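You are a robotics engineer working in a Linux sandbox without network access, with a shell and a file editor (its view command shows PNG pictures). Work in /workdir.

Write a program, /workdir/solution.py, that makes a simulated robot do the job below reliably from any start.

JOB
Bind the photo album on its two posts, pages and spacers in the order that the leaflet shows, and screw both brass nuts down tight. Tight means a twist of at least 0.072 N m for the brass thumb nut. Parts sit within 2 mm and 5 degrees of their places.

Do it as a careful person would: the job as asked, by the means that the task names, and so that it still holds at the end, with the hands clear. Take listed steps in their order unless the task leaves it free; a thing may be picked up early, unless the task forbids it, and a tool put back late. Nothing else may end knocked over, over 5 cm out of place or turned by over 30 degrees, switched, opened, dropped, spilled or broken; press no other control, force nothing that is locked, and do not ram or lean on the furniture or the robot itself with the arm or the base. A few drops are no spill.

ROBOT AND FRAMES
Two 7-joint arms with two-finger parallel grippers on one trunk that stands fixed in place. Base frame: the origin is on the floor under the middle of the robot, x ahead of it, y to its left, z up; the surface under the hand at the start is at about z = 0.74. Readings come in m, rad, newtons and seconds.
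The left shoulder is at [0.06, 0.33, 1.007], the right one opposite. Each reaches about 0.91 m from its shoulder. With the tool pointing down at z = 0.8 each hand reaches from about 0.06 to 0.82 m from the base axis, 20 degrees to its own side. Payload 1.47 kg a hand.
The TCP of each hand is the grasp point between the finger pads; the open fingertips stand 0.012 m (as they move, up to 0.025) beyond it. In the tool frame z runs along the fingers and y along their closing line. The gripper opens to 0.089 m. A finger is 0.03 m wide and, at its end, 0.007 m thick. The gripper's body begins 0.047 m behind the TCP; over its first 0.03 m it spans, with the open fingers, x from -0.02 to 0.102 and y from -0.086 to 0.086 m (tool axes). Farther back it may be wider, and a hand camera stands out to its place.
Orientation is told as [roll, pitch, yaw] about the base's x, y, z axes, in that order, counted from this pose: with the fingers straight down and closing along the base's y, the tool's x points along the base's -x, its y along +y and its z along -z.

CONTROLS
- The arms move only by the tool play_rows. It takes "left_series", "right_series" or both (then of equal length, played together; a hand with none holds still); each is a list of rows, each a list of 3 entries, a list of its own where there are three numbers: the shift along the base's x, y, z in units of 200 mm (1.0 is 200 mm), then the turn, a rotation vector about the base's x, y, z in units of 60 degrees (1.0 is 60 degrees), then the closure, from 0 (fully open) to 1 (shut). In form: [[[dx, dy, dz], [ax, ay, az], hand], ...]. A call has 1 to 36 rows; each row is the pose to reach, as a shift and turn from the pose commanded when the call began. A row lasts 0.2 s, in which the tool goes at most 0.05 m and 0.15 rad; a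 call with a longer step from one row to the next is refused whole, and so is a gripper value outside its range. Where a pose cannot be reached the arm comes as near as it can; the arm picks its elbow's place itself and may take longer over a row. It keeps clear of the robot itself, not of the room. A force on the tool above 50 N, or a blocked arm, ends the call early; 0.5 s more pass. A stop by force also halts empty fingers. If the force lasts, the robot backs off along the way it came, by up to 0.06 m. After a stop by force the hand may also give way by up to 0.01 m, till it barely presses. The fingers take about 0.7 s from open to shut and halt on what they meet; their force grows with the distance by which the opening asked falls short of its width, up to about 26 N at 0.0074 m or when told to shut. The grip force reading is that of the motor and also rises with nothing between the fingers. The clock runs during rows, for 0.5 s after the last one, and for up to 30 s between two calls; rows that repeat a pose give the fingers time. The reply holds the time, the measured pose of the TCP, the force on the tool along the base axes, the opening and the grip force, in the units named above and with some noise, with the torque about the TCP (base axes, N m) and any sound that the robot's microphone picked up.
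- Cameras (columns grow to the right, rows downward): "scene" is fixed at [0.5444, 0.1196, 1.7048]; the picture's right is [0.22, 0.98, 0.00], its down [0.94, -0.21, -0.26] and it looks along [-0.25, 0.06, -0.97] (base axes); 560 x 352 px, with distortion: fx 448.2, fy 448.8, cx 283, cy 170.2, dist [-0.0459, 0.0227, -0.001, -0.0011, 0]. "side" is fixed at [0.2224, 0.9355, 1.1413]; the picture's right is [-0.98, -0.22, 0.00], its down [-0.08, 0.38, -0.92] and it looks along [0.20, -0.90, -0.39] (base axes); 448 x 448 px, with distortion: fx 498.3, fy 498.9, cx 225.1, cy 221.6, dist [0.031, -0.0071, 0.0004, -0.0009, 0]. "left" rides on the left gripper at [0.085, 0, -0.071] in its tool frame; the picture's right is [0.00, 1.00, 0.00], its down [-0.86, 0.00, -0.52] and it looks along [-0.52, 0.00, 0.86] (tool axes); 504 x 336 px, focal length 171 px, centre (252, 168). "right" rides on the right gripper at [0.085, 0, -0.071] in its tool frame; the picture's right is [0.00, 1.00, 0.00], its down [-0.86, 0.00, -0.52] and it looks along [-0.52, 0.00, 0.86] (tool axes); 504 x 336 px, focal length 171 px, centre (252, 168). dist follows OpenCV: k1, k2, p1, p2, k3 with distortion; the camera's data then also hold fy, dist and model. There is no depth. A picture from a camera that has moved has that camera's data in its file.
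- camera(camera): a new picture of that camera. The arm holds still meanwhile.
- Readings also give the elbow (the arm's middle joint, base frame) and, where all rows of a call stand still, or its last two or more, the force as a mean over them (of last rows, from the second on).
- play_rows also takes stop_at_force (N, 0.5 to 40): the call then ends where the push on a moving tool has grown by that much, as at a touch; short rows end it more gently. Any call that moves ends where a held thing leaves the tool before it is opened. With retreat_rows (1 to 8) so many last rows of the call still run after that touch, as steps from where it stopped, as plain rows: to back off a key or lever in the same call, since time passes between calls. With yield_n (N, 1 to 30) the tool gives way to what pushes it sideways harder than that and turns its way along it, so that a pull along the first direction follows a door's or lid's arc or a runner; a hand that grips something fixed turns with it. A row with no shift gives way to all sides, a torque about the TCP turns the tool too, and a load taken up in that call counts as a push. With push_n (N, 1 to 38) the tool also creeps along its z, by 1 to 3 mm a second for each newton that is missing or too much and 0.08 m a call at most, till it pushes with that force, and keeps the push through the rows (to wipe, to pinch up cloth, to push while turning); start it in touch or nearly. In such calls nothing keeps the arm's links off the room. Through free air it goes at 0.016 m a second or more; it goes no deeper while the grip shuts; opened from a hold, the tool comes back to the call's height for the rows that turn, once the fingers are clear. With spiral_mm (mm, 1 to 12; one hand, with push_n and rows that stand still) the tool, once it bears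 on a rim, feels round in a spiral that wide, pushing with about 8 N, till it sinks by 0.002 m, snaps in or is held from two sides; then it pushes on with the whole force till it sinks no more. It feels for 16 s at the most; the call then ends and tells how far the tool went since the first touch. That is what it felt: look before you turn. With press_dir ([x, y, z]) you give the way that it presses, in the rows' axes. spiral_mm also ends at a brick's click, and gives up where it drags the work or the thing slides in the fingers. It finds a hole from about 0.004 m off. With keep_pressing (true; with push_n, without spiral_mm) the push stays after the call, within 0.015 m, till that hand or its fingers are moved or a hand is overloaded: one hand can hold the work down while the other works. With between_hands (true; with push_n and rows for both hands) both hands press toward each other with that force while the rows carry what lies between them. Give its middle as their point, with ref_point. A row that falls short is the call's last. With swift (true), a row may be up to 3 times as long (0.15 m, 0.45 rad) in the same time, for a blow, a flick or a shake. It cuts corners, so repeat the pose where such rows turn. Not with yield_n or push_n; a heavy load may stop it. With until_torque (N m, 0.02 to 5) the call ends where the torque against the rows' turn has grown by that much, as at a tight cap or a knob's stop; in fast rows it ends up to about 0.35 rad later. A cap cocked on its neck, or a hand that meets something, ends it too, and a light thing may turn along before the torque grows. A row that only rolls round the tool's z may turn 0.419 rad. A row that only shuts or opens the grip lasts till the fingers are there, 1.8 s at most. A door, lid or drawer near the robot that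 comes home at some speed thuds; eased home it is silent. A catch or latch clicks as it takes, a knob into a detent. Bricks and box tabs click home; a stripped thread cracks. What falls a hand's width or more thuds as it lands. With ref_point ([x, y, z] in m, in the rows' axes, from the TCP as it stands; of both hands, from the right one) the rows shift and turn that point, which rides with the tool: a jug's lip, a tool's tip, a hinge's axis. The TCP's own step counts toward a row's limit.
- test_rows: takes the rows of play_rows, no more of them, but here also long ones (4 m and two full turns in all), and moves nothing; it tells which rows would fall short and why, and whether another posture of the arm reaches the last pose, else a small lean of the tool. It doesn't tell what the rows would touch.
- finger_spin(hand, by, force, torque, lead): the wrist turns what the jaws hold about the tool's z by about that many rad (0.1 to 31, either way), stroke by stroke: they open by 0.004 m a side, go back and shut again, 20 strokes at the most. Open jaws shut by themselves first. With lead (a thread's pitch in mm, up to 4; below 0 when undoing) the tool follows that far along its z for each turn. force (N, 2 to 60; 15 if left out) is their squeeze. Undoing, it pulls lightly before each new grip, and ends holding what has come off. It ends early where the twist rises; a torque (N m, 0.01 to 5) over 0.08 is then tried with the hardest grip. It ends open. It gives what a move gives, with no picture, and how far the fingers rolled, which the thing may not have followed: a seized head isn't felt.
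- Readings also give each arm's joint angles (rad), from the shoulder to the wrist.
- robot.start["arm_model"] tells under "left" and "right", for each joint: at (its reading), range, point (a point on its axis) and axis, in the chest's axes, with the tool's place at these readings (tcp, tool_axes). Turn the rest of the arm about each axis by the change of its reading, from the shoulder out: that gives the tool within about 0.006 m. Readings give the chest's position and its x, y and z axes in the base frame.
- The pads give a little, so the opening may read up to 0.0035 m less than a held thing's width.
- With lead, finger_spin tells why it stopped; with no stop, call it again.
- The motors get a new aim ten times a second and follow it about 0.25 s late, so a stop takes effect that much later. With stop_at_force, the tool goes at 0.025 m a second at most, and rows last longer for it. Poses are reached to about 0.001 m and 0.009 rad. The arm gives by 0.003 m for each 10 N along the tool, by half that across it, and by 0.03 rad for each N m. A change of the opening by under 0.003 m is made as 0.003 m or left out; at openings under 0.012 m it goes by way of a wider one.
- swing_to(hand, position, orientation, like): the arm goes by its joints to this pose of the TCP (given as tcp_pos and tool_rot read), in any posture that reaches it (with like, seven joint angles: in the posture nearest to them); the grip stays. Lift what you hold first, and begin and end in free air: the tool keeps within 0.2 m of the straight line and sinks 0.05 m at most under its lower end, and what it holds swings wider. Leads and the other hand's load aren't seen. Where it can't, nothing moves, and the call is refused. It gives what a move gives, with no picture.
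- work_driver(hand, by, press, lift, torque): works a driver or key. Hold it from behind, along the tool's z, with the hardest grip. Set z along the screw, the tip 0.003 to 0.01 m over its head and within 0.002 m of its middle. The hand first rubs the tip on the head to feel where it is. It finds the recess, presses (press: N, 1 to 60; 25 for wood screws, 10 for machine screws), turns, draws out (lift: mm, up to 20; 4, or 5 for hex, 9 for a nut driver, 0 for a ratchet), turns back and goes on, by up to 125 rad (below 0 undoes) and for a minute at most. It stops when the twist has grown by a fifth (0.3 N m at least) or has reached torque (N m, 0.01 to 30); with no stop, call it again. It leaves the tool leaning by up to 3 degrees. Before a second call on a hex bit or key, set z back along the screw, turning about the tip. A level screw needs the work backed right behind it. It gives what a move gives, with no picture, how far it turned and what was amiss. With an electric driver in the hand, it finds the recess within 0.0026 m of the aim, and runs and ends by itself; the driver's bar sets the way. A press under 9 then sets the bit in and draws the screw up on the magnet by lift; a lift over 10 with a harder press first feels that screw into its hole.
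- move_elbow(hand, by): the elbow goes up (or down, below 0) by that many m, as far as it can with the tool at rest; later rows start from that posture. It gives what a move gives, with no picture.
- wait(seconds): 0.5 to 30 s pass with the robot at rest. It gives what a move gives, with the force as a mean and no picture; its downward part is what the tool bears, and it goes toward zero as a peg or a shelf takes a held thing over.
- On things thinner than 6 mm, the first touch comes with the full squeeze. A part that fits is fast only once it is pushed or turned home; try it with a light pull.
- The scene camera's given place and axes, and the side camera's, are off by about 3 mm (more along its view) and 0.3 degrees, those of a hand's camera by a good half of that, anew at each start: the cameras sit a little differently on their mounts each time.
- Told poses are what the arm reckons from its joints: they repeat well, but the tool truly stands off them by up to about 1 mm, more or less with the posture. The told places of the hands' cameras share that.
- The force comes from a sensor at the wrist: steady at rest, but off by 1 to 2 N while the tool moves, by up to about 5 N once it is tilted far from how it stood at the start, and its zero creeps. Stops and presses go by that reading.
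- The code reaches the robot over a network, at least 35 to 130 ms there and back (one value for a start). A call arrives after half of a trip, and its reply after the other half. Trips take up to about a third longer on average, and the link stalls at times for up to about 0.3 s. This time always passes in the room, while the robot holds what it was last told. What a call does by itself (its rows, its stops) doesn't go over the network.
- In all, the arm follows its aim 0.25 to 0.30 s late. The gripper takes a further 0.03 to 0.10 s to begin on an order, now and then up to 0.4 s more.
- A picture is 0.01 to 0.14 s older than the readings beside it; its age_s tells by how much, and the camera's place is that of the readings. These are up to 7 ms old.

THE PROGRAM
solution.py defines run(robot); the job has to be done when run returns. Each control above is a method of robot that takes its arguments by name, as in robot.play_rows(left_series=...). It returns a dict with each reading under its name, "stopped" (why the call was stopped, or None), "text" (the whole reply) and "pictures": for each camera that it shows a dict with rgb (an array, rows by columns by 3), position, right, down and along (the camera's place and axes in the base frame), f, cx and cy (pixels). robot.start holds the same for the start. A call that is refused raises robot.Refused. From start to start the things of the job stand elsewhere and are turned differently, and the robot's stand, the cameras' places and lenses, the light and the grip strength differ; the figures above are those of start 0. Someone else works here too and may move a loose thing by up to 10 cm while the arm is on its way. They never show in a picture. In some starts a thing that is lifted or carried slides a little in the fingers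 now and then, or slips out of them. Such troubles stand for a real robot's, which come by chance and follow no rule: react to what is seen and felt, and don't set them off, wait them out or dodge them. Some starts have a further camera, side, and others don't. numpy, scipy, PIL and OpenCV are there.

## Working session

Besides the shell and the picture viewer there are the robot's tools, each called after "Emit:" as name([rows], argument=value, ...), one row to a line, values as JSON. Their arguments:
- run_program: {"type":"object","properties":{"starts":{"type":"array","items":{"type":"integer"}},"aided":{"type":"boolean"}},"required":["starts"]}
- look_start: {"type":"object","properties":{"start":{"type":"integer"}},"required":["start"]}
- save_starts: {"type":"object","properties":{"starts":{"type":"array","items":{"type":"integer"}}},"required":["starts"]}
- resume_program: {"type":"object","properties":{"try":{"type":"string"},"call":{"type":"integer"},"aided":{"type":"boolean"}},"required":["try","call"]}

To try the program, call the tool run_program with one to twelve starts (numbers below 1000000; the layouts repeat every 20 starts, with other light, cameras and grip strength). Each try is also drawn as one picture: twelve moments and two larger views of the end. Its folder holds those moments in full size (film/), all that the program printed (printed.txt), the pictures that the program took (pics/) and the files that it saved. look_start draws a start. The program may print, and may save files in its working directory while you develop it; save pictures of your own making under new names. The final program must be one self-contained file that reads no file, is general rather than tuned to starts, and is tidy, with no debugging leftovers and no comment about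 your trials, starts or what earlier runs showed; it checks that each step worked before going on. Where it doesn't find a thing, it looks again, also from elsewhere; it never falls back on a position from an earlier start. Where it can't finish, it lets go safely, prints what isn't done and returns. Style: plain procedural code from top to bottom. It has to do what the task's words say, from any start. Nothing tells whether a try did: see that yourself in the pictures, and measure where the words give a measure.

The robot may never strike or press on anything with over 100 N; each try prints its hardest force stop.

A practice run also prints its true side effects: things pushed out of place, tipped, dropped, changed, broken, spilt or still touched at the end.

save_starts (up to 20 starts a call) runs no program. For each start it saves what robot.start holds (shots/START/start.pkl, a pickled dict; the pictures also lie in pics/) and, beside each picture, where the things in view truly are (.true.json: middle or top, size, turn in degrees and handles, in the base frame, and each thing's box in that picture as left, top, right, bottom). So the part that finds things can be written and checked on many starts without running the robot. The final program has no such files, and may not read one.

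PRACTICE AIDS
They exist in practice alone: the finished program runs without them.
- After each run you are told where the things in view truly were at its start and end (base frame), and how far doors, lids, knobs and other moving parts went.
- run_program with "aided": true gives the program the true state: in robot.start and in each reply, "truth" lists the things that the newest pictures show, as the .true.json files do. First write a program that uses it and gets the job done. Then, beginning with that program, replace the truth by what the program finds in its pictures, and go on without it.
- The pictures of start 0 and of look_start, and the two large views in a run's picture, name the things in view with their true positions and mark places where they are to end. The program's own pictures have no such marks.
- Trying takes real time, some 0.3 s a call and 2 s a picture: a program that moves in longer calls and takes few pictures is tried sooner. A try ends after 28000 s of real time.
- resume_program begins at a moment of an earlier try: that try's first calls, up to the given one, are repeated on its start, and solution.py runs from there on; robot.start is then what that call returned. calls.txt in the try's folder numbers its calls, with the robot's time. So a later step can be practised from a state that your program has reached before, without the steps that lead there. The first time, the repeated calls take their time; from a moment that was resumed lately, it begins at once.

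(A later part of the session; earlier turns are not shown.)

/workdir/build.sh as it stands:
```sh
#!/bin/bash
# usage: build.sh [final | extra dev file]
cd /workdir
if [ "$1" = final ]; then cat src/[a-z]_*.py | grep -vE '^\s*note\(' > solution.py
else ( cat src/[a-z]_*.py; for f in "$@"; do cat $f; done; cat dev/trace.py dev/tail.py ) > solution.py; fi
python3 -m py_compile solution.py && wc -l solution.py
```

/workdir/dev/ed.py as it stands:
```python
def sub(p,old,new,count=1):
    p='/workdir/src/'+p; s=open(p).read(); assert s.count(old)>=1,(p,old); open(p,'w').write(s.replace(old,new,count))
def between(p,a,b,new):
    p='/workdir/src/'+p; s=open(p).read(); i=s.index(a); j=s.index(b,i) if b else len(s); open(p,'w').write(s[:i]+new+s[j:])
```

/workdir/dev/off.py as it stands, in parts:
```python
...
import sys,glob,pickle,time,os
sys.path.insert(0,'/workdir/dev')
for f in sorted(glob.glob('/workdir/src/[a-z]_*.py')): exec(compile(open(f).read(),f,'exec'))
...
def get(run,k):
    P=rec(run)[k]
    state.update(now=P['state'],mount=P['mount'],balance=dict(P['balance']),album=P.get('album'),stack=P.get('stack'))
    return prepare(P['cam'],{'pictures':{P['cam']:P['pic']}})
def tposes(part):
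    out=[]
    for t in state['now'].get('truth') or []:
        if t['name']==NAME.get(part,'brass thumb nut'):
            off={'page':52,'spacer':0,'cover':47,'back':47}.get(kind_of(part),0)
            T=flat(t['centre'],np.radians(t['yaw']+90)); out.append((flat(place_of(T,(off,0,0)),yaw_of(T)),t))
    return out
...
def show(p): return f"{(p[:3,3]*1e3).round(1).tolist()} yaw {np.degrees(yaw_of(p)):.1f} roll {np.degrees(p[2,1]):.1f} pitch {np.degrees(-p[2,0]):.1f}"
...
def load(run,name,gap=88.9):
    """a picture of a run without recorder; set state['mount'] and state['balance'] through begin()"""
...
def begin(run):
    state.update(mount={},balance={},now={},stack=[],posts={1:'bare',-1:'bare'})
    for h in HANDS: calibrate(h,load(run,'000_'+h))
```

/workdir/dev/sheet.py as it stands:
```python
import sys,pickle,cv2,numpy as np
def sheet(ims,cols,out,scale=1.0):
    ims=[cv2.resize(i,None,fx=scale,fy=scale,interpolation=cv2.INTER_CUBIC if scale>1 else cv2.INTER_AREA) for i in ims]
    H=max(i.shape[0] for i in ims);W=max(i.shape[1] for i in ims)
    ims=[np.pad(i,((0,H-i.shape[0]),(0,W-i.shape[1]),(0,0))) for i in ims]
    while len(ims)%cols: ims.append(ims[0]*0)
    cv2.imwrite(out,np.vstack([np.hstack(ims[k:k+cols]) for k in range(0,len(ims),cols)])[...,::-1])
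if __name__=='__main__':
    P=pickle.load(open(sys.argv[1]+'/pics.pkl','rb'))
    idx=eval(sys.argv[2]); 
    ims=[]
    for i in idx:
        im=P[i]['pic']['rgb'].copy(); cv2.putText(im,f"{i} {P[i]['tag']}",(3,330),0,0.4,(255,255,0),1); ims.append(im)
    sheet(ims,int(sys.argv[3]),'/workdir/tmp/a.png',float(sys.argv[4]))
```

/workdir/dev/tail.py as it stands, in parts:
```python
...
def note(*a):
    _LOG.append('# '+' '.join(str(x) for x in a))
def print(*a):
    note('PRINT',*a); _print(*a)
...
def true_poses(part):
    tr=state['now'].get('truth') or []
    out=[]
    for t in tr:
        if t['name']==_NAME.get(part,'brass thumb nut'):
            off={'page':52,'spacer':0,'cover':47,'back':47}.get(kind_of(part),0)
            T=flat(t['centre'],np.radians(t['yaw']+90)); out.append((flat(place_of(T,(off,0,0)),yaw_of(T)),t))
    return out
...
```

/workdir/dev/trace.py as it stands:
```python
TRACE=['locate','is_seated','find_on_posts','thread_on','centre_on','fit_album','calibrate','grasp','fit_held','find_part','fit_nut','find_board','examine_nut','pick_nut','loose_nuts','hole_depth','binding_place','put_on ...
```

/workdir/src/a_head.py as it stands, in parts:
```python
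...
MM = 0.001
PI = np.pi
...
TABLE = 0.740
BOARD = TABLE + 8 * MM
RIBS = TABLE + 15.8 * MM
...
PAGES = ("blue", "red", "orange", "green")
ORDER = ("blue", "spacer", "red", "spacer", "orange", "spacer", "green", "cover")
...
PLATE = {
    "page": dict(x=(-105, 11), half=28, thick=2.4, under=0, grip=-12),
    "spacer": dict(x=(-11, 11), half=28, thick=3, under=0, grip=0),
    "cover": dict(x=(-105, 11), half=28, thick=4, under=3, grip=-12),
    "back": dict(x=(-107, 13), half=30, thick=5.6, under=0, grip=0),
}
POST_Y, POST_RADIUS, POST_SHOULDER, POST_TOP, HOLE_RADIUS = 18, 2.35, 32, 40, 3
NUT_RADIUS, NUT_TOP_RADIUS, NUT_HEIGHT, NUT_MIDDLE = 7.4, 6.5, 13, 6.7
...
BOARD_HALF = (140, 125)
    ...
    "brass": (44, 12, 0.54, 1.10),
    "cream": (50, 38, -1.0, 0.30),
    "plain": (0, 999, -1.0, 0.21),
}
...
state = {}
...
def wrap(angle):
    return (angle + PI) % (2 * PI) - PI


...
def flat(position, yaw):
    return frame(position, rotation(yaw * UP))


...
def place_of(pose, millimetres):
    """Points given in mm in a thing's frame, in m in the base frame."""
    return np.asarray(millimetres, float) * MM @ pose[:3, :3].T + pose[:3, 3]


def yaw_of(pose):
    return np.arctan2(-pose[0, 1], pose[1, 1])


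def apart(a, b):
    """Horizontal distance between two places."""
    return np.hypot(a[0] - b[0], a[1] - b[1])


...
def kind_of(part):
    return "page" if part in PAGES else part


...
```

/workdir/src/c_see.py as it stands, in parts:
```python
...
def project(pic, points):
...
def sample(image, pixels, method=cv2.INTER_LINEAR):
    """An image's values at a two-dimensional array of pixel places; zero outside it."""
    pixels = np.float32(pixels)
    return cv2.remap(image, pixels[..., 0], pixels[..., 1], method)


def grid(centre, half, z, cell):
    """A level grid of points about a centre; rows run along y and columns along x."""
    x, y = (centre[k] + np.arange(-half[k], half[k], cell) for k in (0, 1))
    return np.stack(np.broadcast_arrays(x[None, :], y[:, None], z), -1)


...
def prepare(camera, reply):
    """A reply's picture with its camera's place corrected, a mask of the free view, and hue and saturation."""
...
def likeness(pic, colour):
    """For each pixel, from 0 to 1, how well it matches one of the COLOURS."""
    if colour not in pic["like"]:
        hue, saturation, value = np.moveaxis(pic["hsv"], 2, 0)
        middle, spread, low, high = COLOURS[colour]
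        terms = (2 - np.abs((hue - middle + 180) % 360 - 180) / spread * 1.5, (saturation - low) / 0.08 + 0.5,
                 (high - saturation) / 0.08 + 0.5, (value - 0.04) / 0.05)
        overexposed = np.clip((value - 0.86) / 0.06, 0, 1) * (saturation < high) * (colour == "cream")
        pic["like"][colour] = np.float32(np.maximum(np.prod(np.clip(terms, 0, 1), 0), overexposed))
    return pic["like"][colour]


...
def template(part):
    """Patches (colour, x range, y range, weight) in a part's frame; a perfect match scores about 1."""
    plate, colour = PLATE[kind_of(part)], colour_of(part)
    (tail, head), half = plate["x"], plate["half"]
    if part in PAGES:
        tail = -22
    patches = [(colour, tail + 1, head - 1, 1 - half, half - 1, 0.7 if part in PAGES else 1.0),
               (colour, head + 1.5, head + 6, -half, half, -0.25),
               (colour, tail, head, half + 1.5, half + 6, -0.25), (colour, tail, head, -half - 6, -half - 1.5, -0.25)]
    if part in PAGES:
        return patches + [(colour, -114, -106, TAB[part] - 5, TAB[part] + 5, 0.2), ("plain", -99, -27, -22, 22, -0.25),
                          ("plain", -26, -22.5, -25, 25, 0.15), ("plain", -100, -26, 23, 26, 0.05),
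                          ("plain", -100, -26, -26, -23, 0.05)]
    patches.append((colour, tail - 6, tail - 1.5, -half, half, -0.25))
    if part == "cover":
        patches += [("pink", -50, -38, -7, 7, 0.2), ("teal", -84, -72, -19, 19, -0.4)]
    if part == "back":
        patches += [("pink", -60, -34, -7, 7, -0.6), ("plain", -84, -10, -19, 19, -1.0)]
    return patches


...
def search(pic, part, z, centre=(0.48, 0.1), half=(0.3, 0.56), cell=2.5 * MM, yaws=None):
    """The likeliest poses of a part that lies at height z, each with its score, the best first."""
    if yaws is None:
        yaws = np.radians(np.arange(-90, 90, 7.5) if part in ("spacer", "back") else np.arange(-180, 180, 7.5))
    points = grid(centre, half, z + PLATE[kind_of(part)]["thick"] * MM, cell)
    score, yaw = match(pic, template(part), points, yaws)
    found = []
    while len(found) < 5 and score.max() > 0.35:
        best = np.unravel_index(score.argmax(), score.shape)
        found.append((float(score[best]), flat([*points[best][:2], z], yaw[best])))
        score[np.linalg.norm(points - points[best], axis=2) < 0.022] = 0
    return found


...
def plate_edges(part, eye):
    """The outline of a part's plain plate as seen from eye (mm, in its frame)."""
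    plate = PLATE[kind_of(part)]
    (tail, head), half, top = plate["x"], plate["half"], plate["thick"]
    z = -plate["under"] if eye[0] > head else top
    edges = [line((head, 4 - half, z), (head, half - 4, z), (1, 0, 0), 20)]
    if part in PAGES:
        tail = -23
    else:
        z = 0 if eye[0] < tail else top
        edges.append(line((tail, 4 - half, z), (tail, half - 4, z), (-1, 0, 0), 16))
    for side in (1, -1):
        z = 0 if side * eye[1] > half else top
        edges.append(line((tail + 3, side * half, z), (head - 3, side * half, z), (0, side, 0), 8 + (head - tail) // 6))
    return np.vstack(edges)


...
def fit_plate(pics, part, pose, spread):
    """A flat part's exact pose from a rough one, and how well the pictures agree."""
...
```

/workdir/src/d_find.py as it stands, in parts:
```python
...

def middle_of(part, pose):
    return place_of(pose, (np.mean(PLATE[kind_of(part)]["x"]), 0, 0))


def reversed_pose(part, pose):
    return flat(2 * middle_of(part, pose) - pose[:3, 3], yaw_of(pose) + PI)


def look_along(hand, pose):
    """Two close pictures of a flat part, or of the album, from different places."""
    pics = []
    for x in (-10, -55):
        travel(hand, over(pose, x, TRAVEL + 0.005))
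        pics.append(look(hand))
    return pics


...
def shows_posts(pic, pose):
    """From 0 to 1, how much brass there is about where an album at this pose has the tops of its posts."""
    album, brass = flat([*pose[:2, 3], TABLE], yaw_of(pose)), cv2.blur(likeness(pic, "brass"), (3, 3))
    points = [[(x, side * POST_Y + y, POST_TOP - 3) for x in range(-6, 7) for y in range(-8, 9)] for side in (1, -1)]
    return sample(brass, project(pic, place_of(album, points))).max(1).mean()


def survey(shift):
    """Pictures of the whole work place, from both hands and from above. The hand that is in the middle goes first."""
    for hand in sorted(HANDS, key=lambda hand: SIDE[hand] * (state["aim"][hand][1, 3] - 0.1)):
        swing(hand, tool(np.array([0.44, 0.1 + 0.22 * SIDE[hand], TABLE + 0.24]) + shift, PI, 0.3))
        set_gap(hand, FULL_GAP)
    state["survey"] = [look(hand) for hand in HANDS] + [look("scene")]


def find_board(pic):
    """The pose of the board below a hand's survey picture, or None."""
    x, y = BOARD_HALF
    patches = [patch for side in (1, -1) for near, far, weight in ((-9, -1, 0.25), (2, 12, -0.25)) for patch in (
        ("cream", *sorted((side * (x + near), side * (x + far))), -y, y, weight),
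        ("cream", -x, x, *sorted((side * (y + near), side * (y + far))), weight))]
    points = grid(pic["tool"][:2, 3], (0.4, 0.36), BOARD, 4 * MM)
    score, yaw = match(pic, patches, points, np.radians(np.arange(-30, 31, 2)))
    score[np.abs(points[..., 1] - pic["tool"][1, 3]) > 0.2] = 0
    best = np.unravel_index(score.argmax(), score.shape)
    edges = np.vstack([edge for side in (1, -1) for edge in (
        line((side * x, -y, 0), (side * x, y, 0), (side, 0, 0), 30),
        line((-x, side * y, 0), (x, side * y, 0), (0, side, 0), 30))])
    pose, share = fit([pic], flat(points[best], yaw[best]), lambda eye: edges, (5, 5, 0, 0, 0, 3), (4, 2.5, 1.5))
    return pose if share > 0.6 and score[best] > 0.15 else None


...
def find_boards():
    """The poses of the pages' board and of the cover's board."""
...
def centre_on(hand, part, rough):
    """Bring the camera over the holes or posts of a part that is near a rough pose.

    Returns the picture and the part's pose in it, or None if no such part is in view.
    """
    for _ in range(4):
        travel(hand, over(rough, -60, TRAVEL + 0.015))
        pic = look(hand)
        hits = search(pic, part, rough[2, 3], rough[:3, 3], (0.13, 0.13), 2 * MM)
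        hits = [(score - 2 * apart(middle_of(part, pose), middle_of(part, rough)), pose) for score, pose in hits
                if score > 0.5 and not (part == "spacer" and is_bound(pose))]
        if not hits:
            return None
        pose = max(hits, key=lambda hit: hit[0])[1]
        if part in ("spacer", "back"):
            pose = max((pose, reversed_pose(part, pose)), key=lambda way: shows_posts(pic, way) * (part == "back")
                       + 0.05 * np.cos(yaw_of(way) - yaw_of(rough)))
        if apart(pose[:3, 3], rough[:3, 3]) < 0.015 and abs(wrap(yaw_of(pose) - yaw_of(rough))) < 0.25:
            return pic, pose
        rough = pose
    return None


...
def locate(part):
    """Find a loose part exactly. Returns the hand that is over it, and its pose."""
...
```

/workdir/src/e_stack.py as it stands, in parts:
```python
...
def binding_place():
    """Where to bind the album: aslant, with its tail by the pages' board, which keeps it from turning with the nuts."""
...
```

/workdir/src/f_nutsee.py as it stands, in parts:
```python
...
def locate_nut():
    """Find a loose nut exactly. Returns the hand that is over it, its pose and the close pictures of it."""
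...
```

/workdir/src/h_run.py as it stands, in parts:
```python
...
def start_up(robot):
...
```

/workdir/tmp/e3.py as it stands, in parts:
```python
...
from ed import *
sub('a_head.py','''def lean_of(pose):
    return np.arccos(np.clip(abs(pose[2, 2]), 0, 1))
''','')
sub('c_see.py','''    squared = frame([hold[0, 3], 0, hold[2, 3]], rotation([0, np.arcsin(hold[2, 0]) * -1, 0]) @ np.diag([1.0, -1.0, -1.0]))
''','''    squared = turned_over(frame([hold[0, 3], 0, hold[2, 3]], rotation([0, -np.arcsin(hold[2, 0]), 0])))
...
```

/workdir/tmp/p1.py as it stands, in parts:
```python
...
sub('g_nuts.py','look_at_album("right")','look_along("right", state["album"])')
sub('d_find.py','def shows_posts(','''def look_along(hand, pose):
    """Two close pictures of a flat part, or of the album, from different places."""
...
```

```bash
cd /workdir && cat > tmp/e4.py <<'EOF'
import sys; sys.path.insert(0,'/workdir/dev')
from ed import *
sub('a_head.py','''    "cream": (50, 38, -1.0, 0.30),
''','')
sub('c_see.py','''        overexposed = np.clip((value - 0.86) / 0.06, 0, 1) * (saturation < high) * (colour == "cream")
        pic["like"][colour] = np.float32(np.maximum(np.prod(np.clip(terms, 0, 1), 0), overexposed))
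''','''        pic["like"][colour] = np.float32(np.prod(np.clip(terms, 0, 1), 0))
''')
between('d_find.py','def find_board(pic)','    score, yaw = match','''def find_board(pic):
    """The pose of the board below a hand's survey picture, or None. Its rim is lighter than the table beside it."""
    x, y = BOARD_HALF
    light = np.log(cv2.GaussianBlur(pic["image"][..., 0], (0, 0), 0.8) + 10)
    pic["like"]["light"] = np.clip((light - cv2.GaussianBlur(light, (0, 0), 4)) / 0.04, -1, 1)
    patches = [patch for side in (1, -1) for near, far, weight in ((-8, -1, 0.125), (1, 8, -0.125)) for patch in (
        ("light", *sorted((side * (x + near), side * (x + far))), -y, y, weight),
        ("light", -x, x, *sorted((side * (y + near), side * (y + far))), weight))]
    points = grid(pic["tool"][:2, 3], (0.4, 0.36), BOARD, 3 * MM)
''')
sub('d_find.py','''    return pose if share > 0.6 and score[best] > 0.15 else None''','''    note("board", round(float(score[best]), 2), round(share, 2))
    return pose if share > 0.6 and score[best] > 0.3 else None''')
EOF
python3 tmp/e4.py; cat >> dev/off.py <<'EOF'
def use(P):
    state.update(now=P['state'],mount=P['mount'],balance=dict(P['balance']),album=P.get('album'),stack=P.get('stack'))
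    return prepare(P['cam'],{'pictures':{P['cam']:P['pic']}})
_show=show
EOF
cat > tmp/t4.py <<'EOF'
exec(open('/workdir/dev/off.py').read())
N=[]; note=lambda *a: N.append(a)
rows=[]
for r,k,P in pickle.load(open('/workdir/tmp/S.pkl','rb')):
    p=use(P); b=find_board(p)
    t=[t for t in P['state']['truth'] if t['name']==('album page board' if P['cam']=='left' else 'album cover board')]
    e=-1 if b is None or not t else apart(b[:3,3],t[0]['centre'])*1e3
    rows.append((N[-1][1],N[-1][2],round(e,1),r,k))
rows.sort(); print(rows[:8]); print(sorted(rows,key=lambda x:x[1])[:5]); print(sorted(rows,key=lambda x:-x[2])[:5]); print(np.median([x[0] for x in rows]))
run='043_start53'; begin(run)
for n in ('007_left','008_right','015_left','016_right','023_left','024_right','031_left','032_right','039_left','040_right'):
    p=load(run,n); b=find_board(p); print(n,N[-1][1:],None if b is None else show(b))
for s in range(52,64):
    run=f'043_start{s}'; begin(run); out=[]
    for n in ('007_left','008_right'):
        b=find_board(load(run,n)); out.append((N[-1][1:],None if b is None else (b[:2,3]*1e3).round().tolist()))
    print(s,out)
EOF
python3 tmp/t4.py | sed 's/np.float64//g'
```

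```text
[(0.67, (1.0), (1.5), '039_start24', 1), (0.68, (0.98), (0.8), '025_start4', 1), (0.7, (0.97), (2.2), '039_start26', 0), (0.71, (1.0), (2.4), '041_start44', 1), (0.72, (0.97), (0.1), '031_start0', 0), (0.73, (0.99), (1.6), '033_start17', 0), (0.73, (1.0), (0.9), '031_start6', 1), (0.74, (0.83), (0.8), '041_start46', 1)]
[(0.89, (0.74), (2.7), '040_start32', 0), (0.82, (0.77), (2.4), '039_start28', 1), (0.74, (0.83), (0.8), '041_start46', 1), (0.88, (0.85), (1.4), '025_start12', 0), (0.88, (0.93), (1.5), '037_start21', 1)]
[(0.89, (0.97), (2.8), '032_start13', 1), (0.83, (1.0), (2.7), '040_start31', 1), (0.89, (0.74), (2.7), '040_start32', 0), (0.71, (1.0), (2.4), '041_start44', 1), (0.8, (1.0), (2.4), '039_start26', 1)]
0.82
007_left (0.85, (1.0)) [489.7, 286.0, 748.0] yaw 0.1 roll 0.0 pitch 0.0
008_right (0.89, (0.98)) [489.2, -134.8, 748.0] yaw 0.1 roll 0.0 pitch -0.0
015_left (0.57, (0.99)) [490.2, 286.3, 748.0] yaw 0.3 roll -0.0 pitch -0.0
016_right (0.58, (0.97)) [490.0, -134.5, 748.0] yaw 0.1 roll -0.0 pitch -0.0
023_left (0.81, (0.98)) [489.9, 286.2, 748.0] yaw 0.1 roll 0.0 pitch -0.0
024_right (0.82, (1.0)) [489.5, -135.0, 748.0] yaw 0.1 roll 0.0 pitch -0.0
031_left (0.52, (0.99)) [490.7, 286.5, 748.0] yaw 0.1 roll 0.0 pitch -0.0
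032_right (0.49, (0.96)) [489.6, -134.5, 748.0] yaw 0.1 roll 0.0 pitch -0.0
039_left (0.6, (0.97)) [490.3, 285.9, 748.0] yaw 0.0 roll -0.0 pitch -0.0
040_right (0.55, (0.97)) [490.2, -135.3, 748.0] yaw 0.2 roll -0.0 pitch -0.0Traceback (most recent call last):
  File "/workdir/tmp/t4.py", line 16, in <module>
    b=find_board(load(run,n)); out.append((N[-1][1:],None if b is None else (b[:2,3]*1e3).round().tolist()))
                 ~~~~^^^^^^^
  File "<string>", line 42, in load
FileNotFoundError: [Errno 2] No such file or directory: '/workdir/runs/043_start52/pics/007_left.json'
```

```bash
cd /workdir && cat > tmp/t5.py <<'EOF'
exec(open('/workdir/dev/off.py').read())
N=[]; note=lambda *a: N.append(a)
for s in range(52,64):
    run=f'043_start{s}'; begin(run); out=[]
    names=[os.path.basename(f)[:-4] for f in sorted(glob.glob(f'/workdir/runs/{run}/pics/*.png')) if '/000_' not in f][:2]
    for n in names:
        b=find_board(load(run,n)); out.append((N[-1][1],float(N[-1][2]),None if b is None else (b[:2,3]*1e3).round().tolist()))
    print(s,out)
EOF
python3 tmp/t5.py; cat > tmp/t6.py <<'EOF'
exec(open('/workdir/dev/off.py').read())
note=lambda *a: None
half=int(sys.argv[1]); rows=[]
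for i,(r,k,P) in enumerate(pickle.load(open('/workdir/tmp/C.pkl','rb'))):
    if i%2!=half or 'find_album' in P['tag']: continue
    p=use(P); aim=place_of(p['tool'],(60,0,0))
    best=None
    for part in (*PAGES,'cover'):
        for T,t in tposes(part):
            d=apart(T[:3,3],aim)
            if d<0.025 and (best is None or d<best[0]) and t['tilt']<40: best=(d,part,T,t)
    if not best or (best[1] in (P.get('stack') or [])): continue
    _,part,T,t=best
    hits=search(p,part,RIBS,T[:3,3],(0.05,0.05),2*MM)
    if not hits: continue
    pose=hits[0][1]; right=np.cos(yaw_of(pose)-yaw_of(T))>0
    flip=pose@flat([(-12 if part in PAGES else -94)*MM,0,0],PI)
    a,b=[fit_plate([p],part,w,(4,4,0,0,0,5))[1] for w in (pose,flip)]
    if not right: a,b=b,a
    rows.append((round(float(a-b),2),round(float(a),2),part,bool(right),round(hits[0][0],2),t['tilt'],r,k))
pickle.dump(rows,open(f'/workdir/tmp/rows{half}.pkl','wb'))
EOF
(python3 tmp/t6.py 0 & python3 tmp/t6.py 1; wait); python3 - <<'EOF'
import pickle,numpy as np
rows=sorted(pickle.load(open('/workdir/tmp/rows0.pkl','rb'))+pickle.load(open('/workdir/tmp/rows1.pkl','rb')))
print(len(rows),np.percentile([r[0] for r in rows],[1,5,25,50,75]))
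for r in rows[:14]: print(r)
print([r for r in rows if not r[3]])
EOF
```

```text
52 [(0.84, 0.99, [539.0, 436.0]), (0.86, 1.0, [537.0, 12.0])]
53 [(0.85, 1.0, [490.0, 286.0]), (0.89, 0.98, [489.0, -135.0])]
54 [(0.85, 0.99, [439.0, 235.0]), (0.82, 1.0, [439.0, -184.0])]
55 [(0.84, 1.0, [439.0, 334.0]), (0.86, 1.0, [439.0, -85.0])]
56 [(0.85, 1.0, [489.0, 336.0]), (0.84, 0.99, [487.0, -85.0])]
57 [(0.75, 0.99, [389.0, 235.0]), (0.79, 1.0, [391.0, -184.0])]
58 [(0.83, 1.0, [489.0, 387.0]), (0.79, 0.99, [498.0, -40.0])]
59 [(0.79, 0.98, [391.0, 335.0]), (0.8, 1.0, [390.0, -85.0])]
60 [(0.72, 0.96, [389.0, 384.0]), (0.78, 1.0, [390.0, -35.0])]
61 [(0.83, 0.99, [439.0, 286.0]), (0.9, 1.0, [445.0, -137.0])]
62 [(0.89, 0.99, [491.0, 336.0]), (0.86, 1.0, [488.0, -85.0])]
63 [(0.76, 0.96, [390.0, 386.0]), (0.79, 1.0, [406.0, -35.0])]
495 [-0.33 -0.23  0.04  0.14  0.26]
(-0.34, 0.34, 'blue', False, 0.58, 16, '039_start27', 52)
(-0.34, 0.34, 'blue', False, 0.59, 15, '040_start27', 39)
(-0.34, 0.39, 'blue', False, 0.58, 15, '040_start27', 65)
(-0.33, 0.37, 'blue', False, 0.6, 15, '040_start27', 67)
(-0.33, 0.37, 'blue', False, 0.6, 16, '039_start27', 56)
(-0.33, 0.49, 'blue', False, 0.6, 16, '039_start27', 54)
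(-0.3, 0.36, 'blue', False, 0.59, 16, '039_start27', 70)
(-0.3, 0.36, 'blue', False, 0.6, 16, '039_start27', 39)
(-0.3, 0.39, 'blue', False, 0.59, 15, '040_start27', 86)
(-0.3, 0.41, 'blue', False, 0.59, 15, '040_start27', 33)
(-0.29, 0.34, 'blue', False, 0.59, 16, '039_start27', 45)
(-0.29, 0.41, 'blue', False, 0.59, 16, '039_start27', 47)
(-0.27, 0.31, 'blue', False, 0.59, 15, '040_start27', 69)
(-0.27, 0.37, 'blue', False, 0.59, 16, '039_start27', 36)
[(-0.34, 0.34, 'blue', False, 0.58, 16, '039_start27', 52), (-0.34, 0.34, 'blue', False, 0.59, 15, '040_start27', 39), (-0.34, 0.39, 'blue', False, 0.58, 15, '040_start27', 65), (-0.33, 0.37, 'blue', False, 0.6, 15, '040_start27', 67), (-0.33, 0.37, 'blue', False, 0.6, 16, '039_start27', 56), (-0.33, 0.49, 'blue', False, 0.6, 16, '039_start27', 54), (-0.3, 0.36, 'blue', False, 0.59, 16, '039_start27', 70), (-0.3, 0.36, 'blue', False, 0.6, 16, '039_start27', 39), (-0.3, 0.39, 'blue', False, 0.59, 15, '040_start27', 86), (-0.3, 0.41, 'blue', False, 0.59, 15, '040_start27', 33), (-0.29, 0.34, 'blue', False, 0.59, 16, '039_start27', 45), (-0.29, 0.41, 'blue', False, 0.59, 16, '039_start27', 47), (-0.27, 0.31, 'blue', False, 0.59, 15, '040_start27', 69), (-0.27, 0.37, 'blue', False, 0.59, 16, '039_start27', 36), (-0.27, 0.39, 'blue', False, 0.59, 16, '039_start27', 67), (-0.27, 0.41, 'blue', False, 0.59, 15, '040_start27', 63), (-0.27, 0.46, 'blue', False, 0.6, 15, '040_start27', 54), (-0.26, 0.3, 'blue', False, 0.59, 15, '040_start27', 61), (-0.26, 0.3, 'blue', False, 0.59, 16, '039_start27', 61), (-0.26, 0.34, 'blue', False, 0.6, 16, '039_start27', 77), (-0.26, 0.4, 'blue', False, 0.59, 16, '039_start27', 33), (-0.24, 0.29, 'blue', False, 0.59, 16, '039_start27', 24), (-0.24, 0.34, 'blue', False, 0.6, 15, '040_start27', 24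), (-0.24, 0.36, 'blue', False, 0.59, 15, '040_start27', 36), (-0.23, 0.37, 'blue', False, 0.59, 15, '040_start27', 77), (-0.23, 0.39, 'blue', False, 0.58, 15, '040_start27', 34), (-0.23, 0.39, 'blue', False, 0.58, 16, '039_start27', 41), (-0.23, 0.39, 'blue', False, 0.58, 16, '039_start27', 50), (-0.23, 0.41, 'blue', False, 0.6, 15, '040_start27', 41), (-0.23, 0.43, 'blue', False, 0.57, 15, '040_start27', 31), (-0.23, 0.43, 'blue', False, 0.59, 15, '040_start27', 52), (-0.21, 0.34, 'blue', False, 0.59, 15, '040_start27', 45), (-0.21, 0.41, 'blue', False, 0.6, 15, '040_start27', 56), (-0.2, 0.37, 'blue', False, 0.58, 16, '039_start27', 31), (-0.2, 0.4, 'blue', False, 0.58, 16, '039_start27', 34), (-0.2, 0.43, 'blue', False, 0.59, 16, '039_start27', 63), (-0.17, 0.34, 'blue', False, 0.6, 16, '039_start27', 68), (-0.17, 0.47, 'blue', False, 0.6, 15, '040_start27', 47), (-0.14, 0.46, 'blue', False, 0.6, 15, '040_start27', 71), (-0.14, 0.49, 'blue', False, 0.57, 15, '040_start27', 50), (-0.1, 0.4, 'blue', False, 0.57, 16, '039_start27', 65), (-0.09, 0.4, 'blue', False, 0.57, 16, '039_start27', 75), (-0.09, 0.49, 'blue', False, 0.58, 15, '040_start27', 84), (-0.04, 0.44, 'blue', False, 0.57, 15, '040_start27', 75), (0.0, 0.43, 'blue', False, 0.57, 16, '039_start27', 64), (0.0, 0.56, 'red', False, 0.71, 0, '040_start29', 38), (0.09, 0.57, 'red', False, 0.69, 0, '040_start29', 51), (0.09, 0.59, 'red', False, 0.69, 0, '039_start29', 15), (0.1, 0.61, 'red', False, 0.7, 0, '039_start29', 24), (0.11, 0.64, 'red', False, 0.71, 0, '040_start29', 31), (0.16, 0.66, 'red', False, 0.77, 0, '040_start29', 67), (0.23, 0.8, 'red', False, 0.77, 0, '034_start21', 51), (0.23, 0.99, 'red', False, 0.78, 0, '033_start8', 21), (0.24, 0.99, 'red', False, 0.78, 0, '032_start8', 41), (0.31, 1.0, 'red',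 False, 0.78, 0, '025_start12', 20), (0.33, 0.99, 'red', False, 0.78, 0, '031_start5', 20), (0.34, 1.0, 'red', False, 0.78, 0, '039_start29', 8), (0.34, 1.0, 'red', False, 0.79, 0, '040_start29', 8)]
```

```bash
cd /workdir && cat > tmp/e5.py <<'EOF'
import sys; sys.path.insert(0,'/workdir/dev')
from ed import *
between('d_find.py','def reversed_pose','def look_along','''def reversed_pose(part, pose):
    """The pose, half a turn round, at which a part's plain plate would cover the same place."""
    tail, head = PLATE[kind_of(part)]["x"]
    return pose @ flat([(head + (STRIP_END if part in PAGES else tail)) * MM, 0, 0], PI)


''')
sub('d_find.py','def survey(shift)','''def shows_holes(pic, pose):
    """From 0 to about 1, how much stands out from the plate about where a part at this pose has its holes."""
    spots = np.linalg.norm(cv2.GaussianBlur(pic["image"], (0, 0), 1.2) - cv2.medianBlur(pic["rgb"], 13), axis=2)
    points = [[(x, side * POST_Y + y, 3) for x in range(-4, 5) for y in range(-3, 4)] for side in (1, -1)]
    return sample(spots / 60, project(pic, place_of(pose, points))).max(1).min()


def survey(shift)''')
sub('a_head.py','POST_Y, POST_RADIUS','STRIP_END = -23\nPOST_Y, POST_RADIUS')
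sub('c_see.py','        tail = -22\n','        tail = STRIP_END + 1\n')
sub('c_see.py','        tail = -23\n','        tail = STRIP_END\n')
EOF
python3 tmp/e5.py; sed -i 's/^    flip=.*/    flip=reversed_pose(part,pose)/; s/^    a,b=\[fit_plate.*/    a,b=[shows_holes(p,w) for w in (pose,flip)]/; s/search(p,part,RIBS,T\[:3,3\],(0.05,0.05),2\*MM)/[h for h in search(p,part,RIBS,T[:3,3],(0.13,0.13),2*MM) if apart(h[1][:3,3],T[:3,3])<0.03]/; s/rows.append((round(float(a-b),2),round(float(a),2)/rows.append((round(float(a-b),2),round(float(a),2),round(float(b),2)/' tmp/t6.py; time (python3 tmp/t6.py 0 & python3 tmp/t6.py 1; wait); python3 - <<'EOF'
import pickle,numpy as np
rows=sorted(pickle.load(open('/workdir/tmp/rows0.pkl','rb'))+pickle.load(open('/workdir/tmp/rows1.pkl','rb')))
rows=[r for r in rows if 'start27' not in r[-2] or r[3]!='blue']
print(len(rows),np.percentile([r[0] for r in rows],[1,5,25,50,75]))
for part in ('blue','red','orange','green','cover'):
    q=[r for r in rows if r[3]==part]; print(part,len(q),np.percentile([r[1] for r in q],[0,5,50]).round(2),np.percentile([r[2] for r in q],[50,95,100]).round(2))
for r in rows[:14]: print(r)
print([r for r in rows if not r[4]])
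EOF
```

```text
417 [0.15  0.328 1.09  1.4   1.82 ]
blue 137 [0.75 0.9  1.46] [0.05 0.1  0.16]
red 102 [0.92 1.14 1.51] [0.05 0.09 0.13]
orange 82 [0.95 1.35 2.19] [0.06 0.13 0.34]
green 43 [0.58 0.83 1.32] [0.04 0.05 0.06]
cover 53 [0.19 0.22 0.42] [0.06 0.12 0.14]
(0.05, 0.19, 0.14, 'cover', True, 0.82, 2, '034_start21', 150)
(0.08, 0.2, 0.12, 'cover', True, 0.82, 2, '034_start21', 142)
(0.14, 0.25, 0.11, 'cover', True, 0.82, 2, '034_start21', 158)
(0.14, 0.28, 0.14, 'cover', True, 0.8, 2, '038_start20', 39)
(0.15, 0.22, 0.07, 'cover', True, 0.82, 2, '041_start47', 114)
(0.15, 0.25, 0.1, 'cover', True, 0.8, 2, '038_start20', 41)
(0.16, 0.22, 0.06, 'cover', True, 0.82, 2, '034_start21', 166)
(0.26, 0.32, 0.06, 'cover', True, 0.93, 0, '041_start47', 81)
(0.26, 0.33, 0.07, 'cover', True, 0.92, 0, '033_start8', 56)
(0.26, 0.33, 0.07, 'cover', True, 0.92, 0, '033_start8', 65)
(0.27, 0.35, 0.08, 'cover', True, 0.89, 0, '041_start46', 70)
(0.27, 0.36, 0.09, 'cover', True, 0.92, 0, '041_start42', 57)
(0.28, 0.35, 0.07, 'cover', True, 0.93, 0, '032_start8', 77)
(0.28, 0.36, 0.08, 'cover', True, 0.92, 0, '031_start1', 50)
[]
real	0m58.659s
user	1m53.650s
sys	0m1.504s
```

```bash
cd /workdir && cat > tmp/e6.py <<'EOF'
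import sys; sys.path.insert(0,'/workdir/dev')
from ed import *
between('d_find.py','''        pose = max(hits, key=lambda hit: hit[0])[1]
        if part in''','        if apart(pose[:3, 3], rough[:3, 3]) < 0.015 and','''        pose = right_way_round(pic, part, max(hits, key=lambda hit: hit[0])[1], rough)
''')
sub('d_find.py','def survey(shift)','''def right_way_round(pic, part, pose, rough):
    """A part's pose or its reverse, whichever shows the posts or holes; in doubt, the one nearer to a rough pose."""
    def evidence(way):
        if part == "spacer":
            return 0
        return shows_posts(pic, way) if part == "back" else shows_holes(pic, way) + 0.15 * (way is pose)

    return max((pose, reversed_pose(part, pose)),
               key=lambda way: evidence(way) + 0.05 * np.cos(yaw_of(way) - yaw_of(rough)))


def survey(shift)''')
sub('d_find.py','''def middle_of(part, pose):
    return place_of(pose, (np.mean(PLATE[kind_of(part)]["x"]), 0, 0))
''','''def middle_of(part, pose):
    return place_of(pose, (np.mean(PLATE[kind_of(part)]["x"]), 0, 0))
''')
EOF
python3 tmp/e6.py; cat > dev/e12.py <<'EOF'


# ---- perception only: find every thing, touch nothing
_N=[0]; _survey=survey; _fp=find_part; _T=[]
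def survey(shift):
    _N[0]+=1; return _survey(shift)
def find_part(*a):
    r=_fp(*a); _T.append(r is not None); return r
def run(robot):
    start_up(robot)
    state["boards"]=find_boards(); state["place"]=binding_place()
    out=[]
    for part in ("back",)+ORDER:
        _T.clear(); hand,pose=locate(part)
        T,t=min(true_poses(part),key=lambda q: apart(q[0][:3,3],pose[:3,3]))
        dy=np.degrees(wrap(yaw_of(pose)-yaw_of(T)))
        if part=='spacer': dy=(dy+90)%180-90
        e=apart(T[:3,3],pose[:3,3])*1e3; z=(pose[2,3]-(TABLE if part=='back' else RIBS))*1e3
        if e>2.5 or abs(dy)>2 or abs(z)>2.5 or len(_T)>1: out.append(f"{part} e{e:.1f} yaw{dy:.1f} z{z:.1f} tries{len(_T)}")
        state["taken"].append(pose)
        if part=='back': state["album"]=pose
    for k in range(2):
        hand,nut,pics=locate_nut(); state["nuts"].pop(0)
        T,t=min(true_poses('nut'),key=lambda q: apart(q[0][:3,3],nut[:3,3]))
        e=np.linalg.norm(T[:3,3]-nut[:3,3])*1e3; tilt=np.degrees(np.arccos(nut[2,2]))
        if e>2.5 or abs(tilt-t['tilt'])>10: out.append(f"nut e{e:.1f} tilt {tilt:.0f} true {t['tilt']}")
    print('surveys',_N[0],out)
EOF
./build.sh dev/e12.py
```

```text
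1730 solution.py
```

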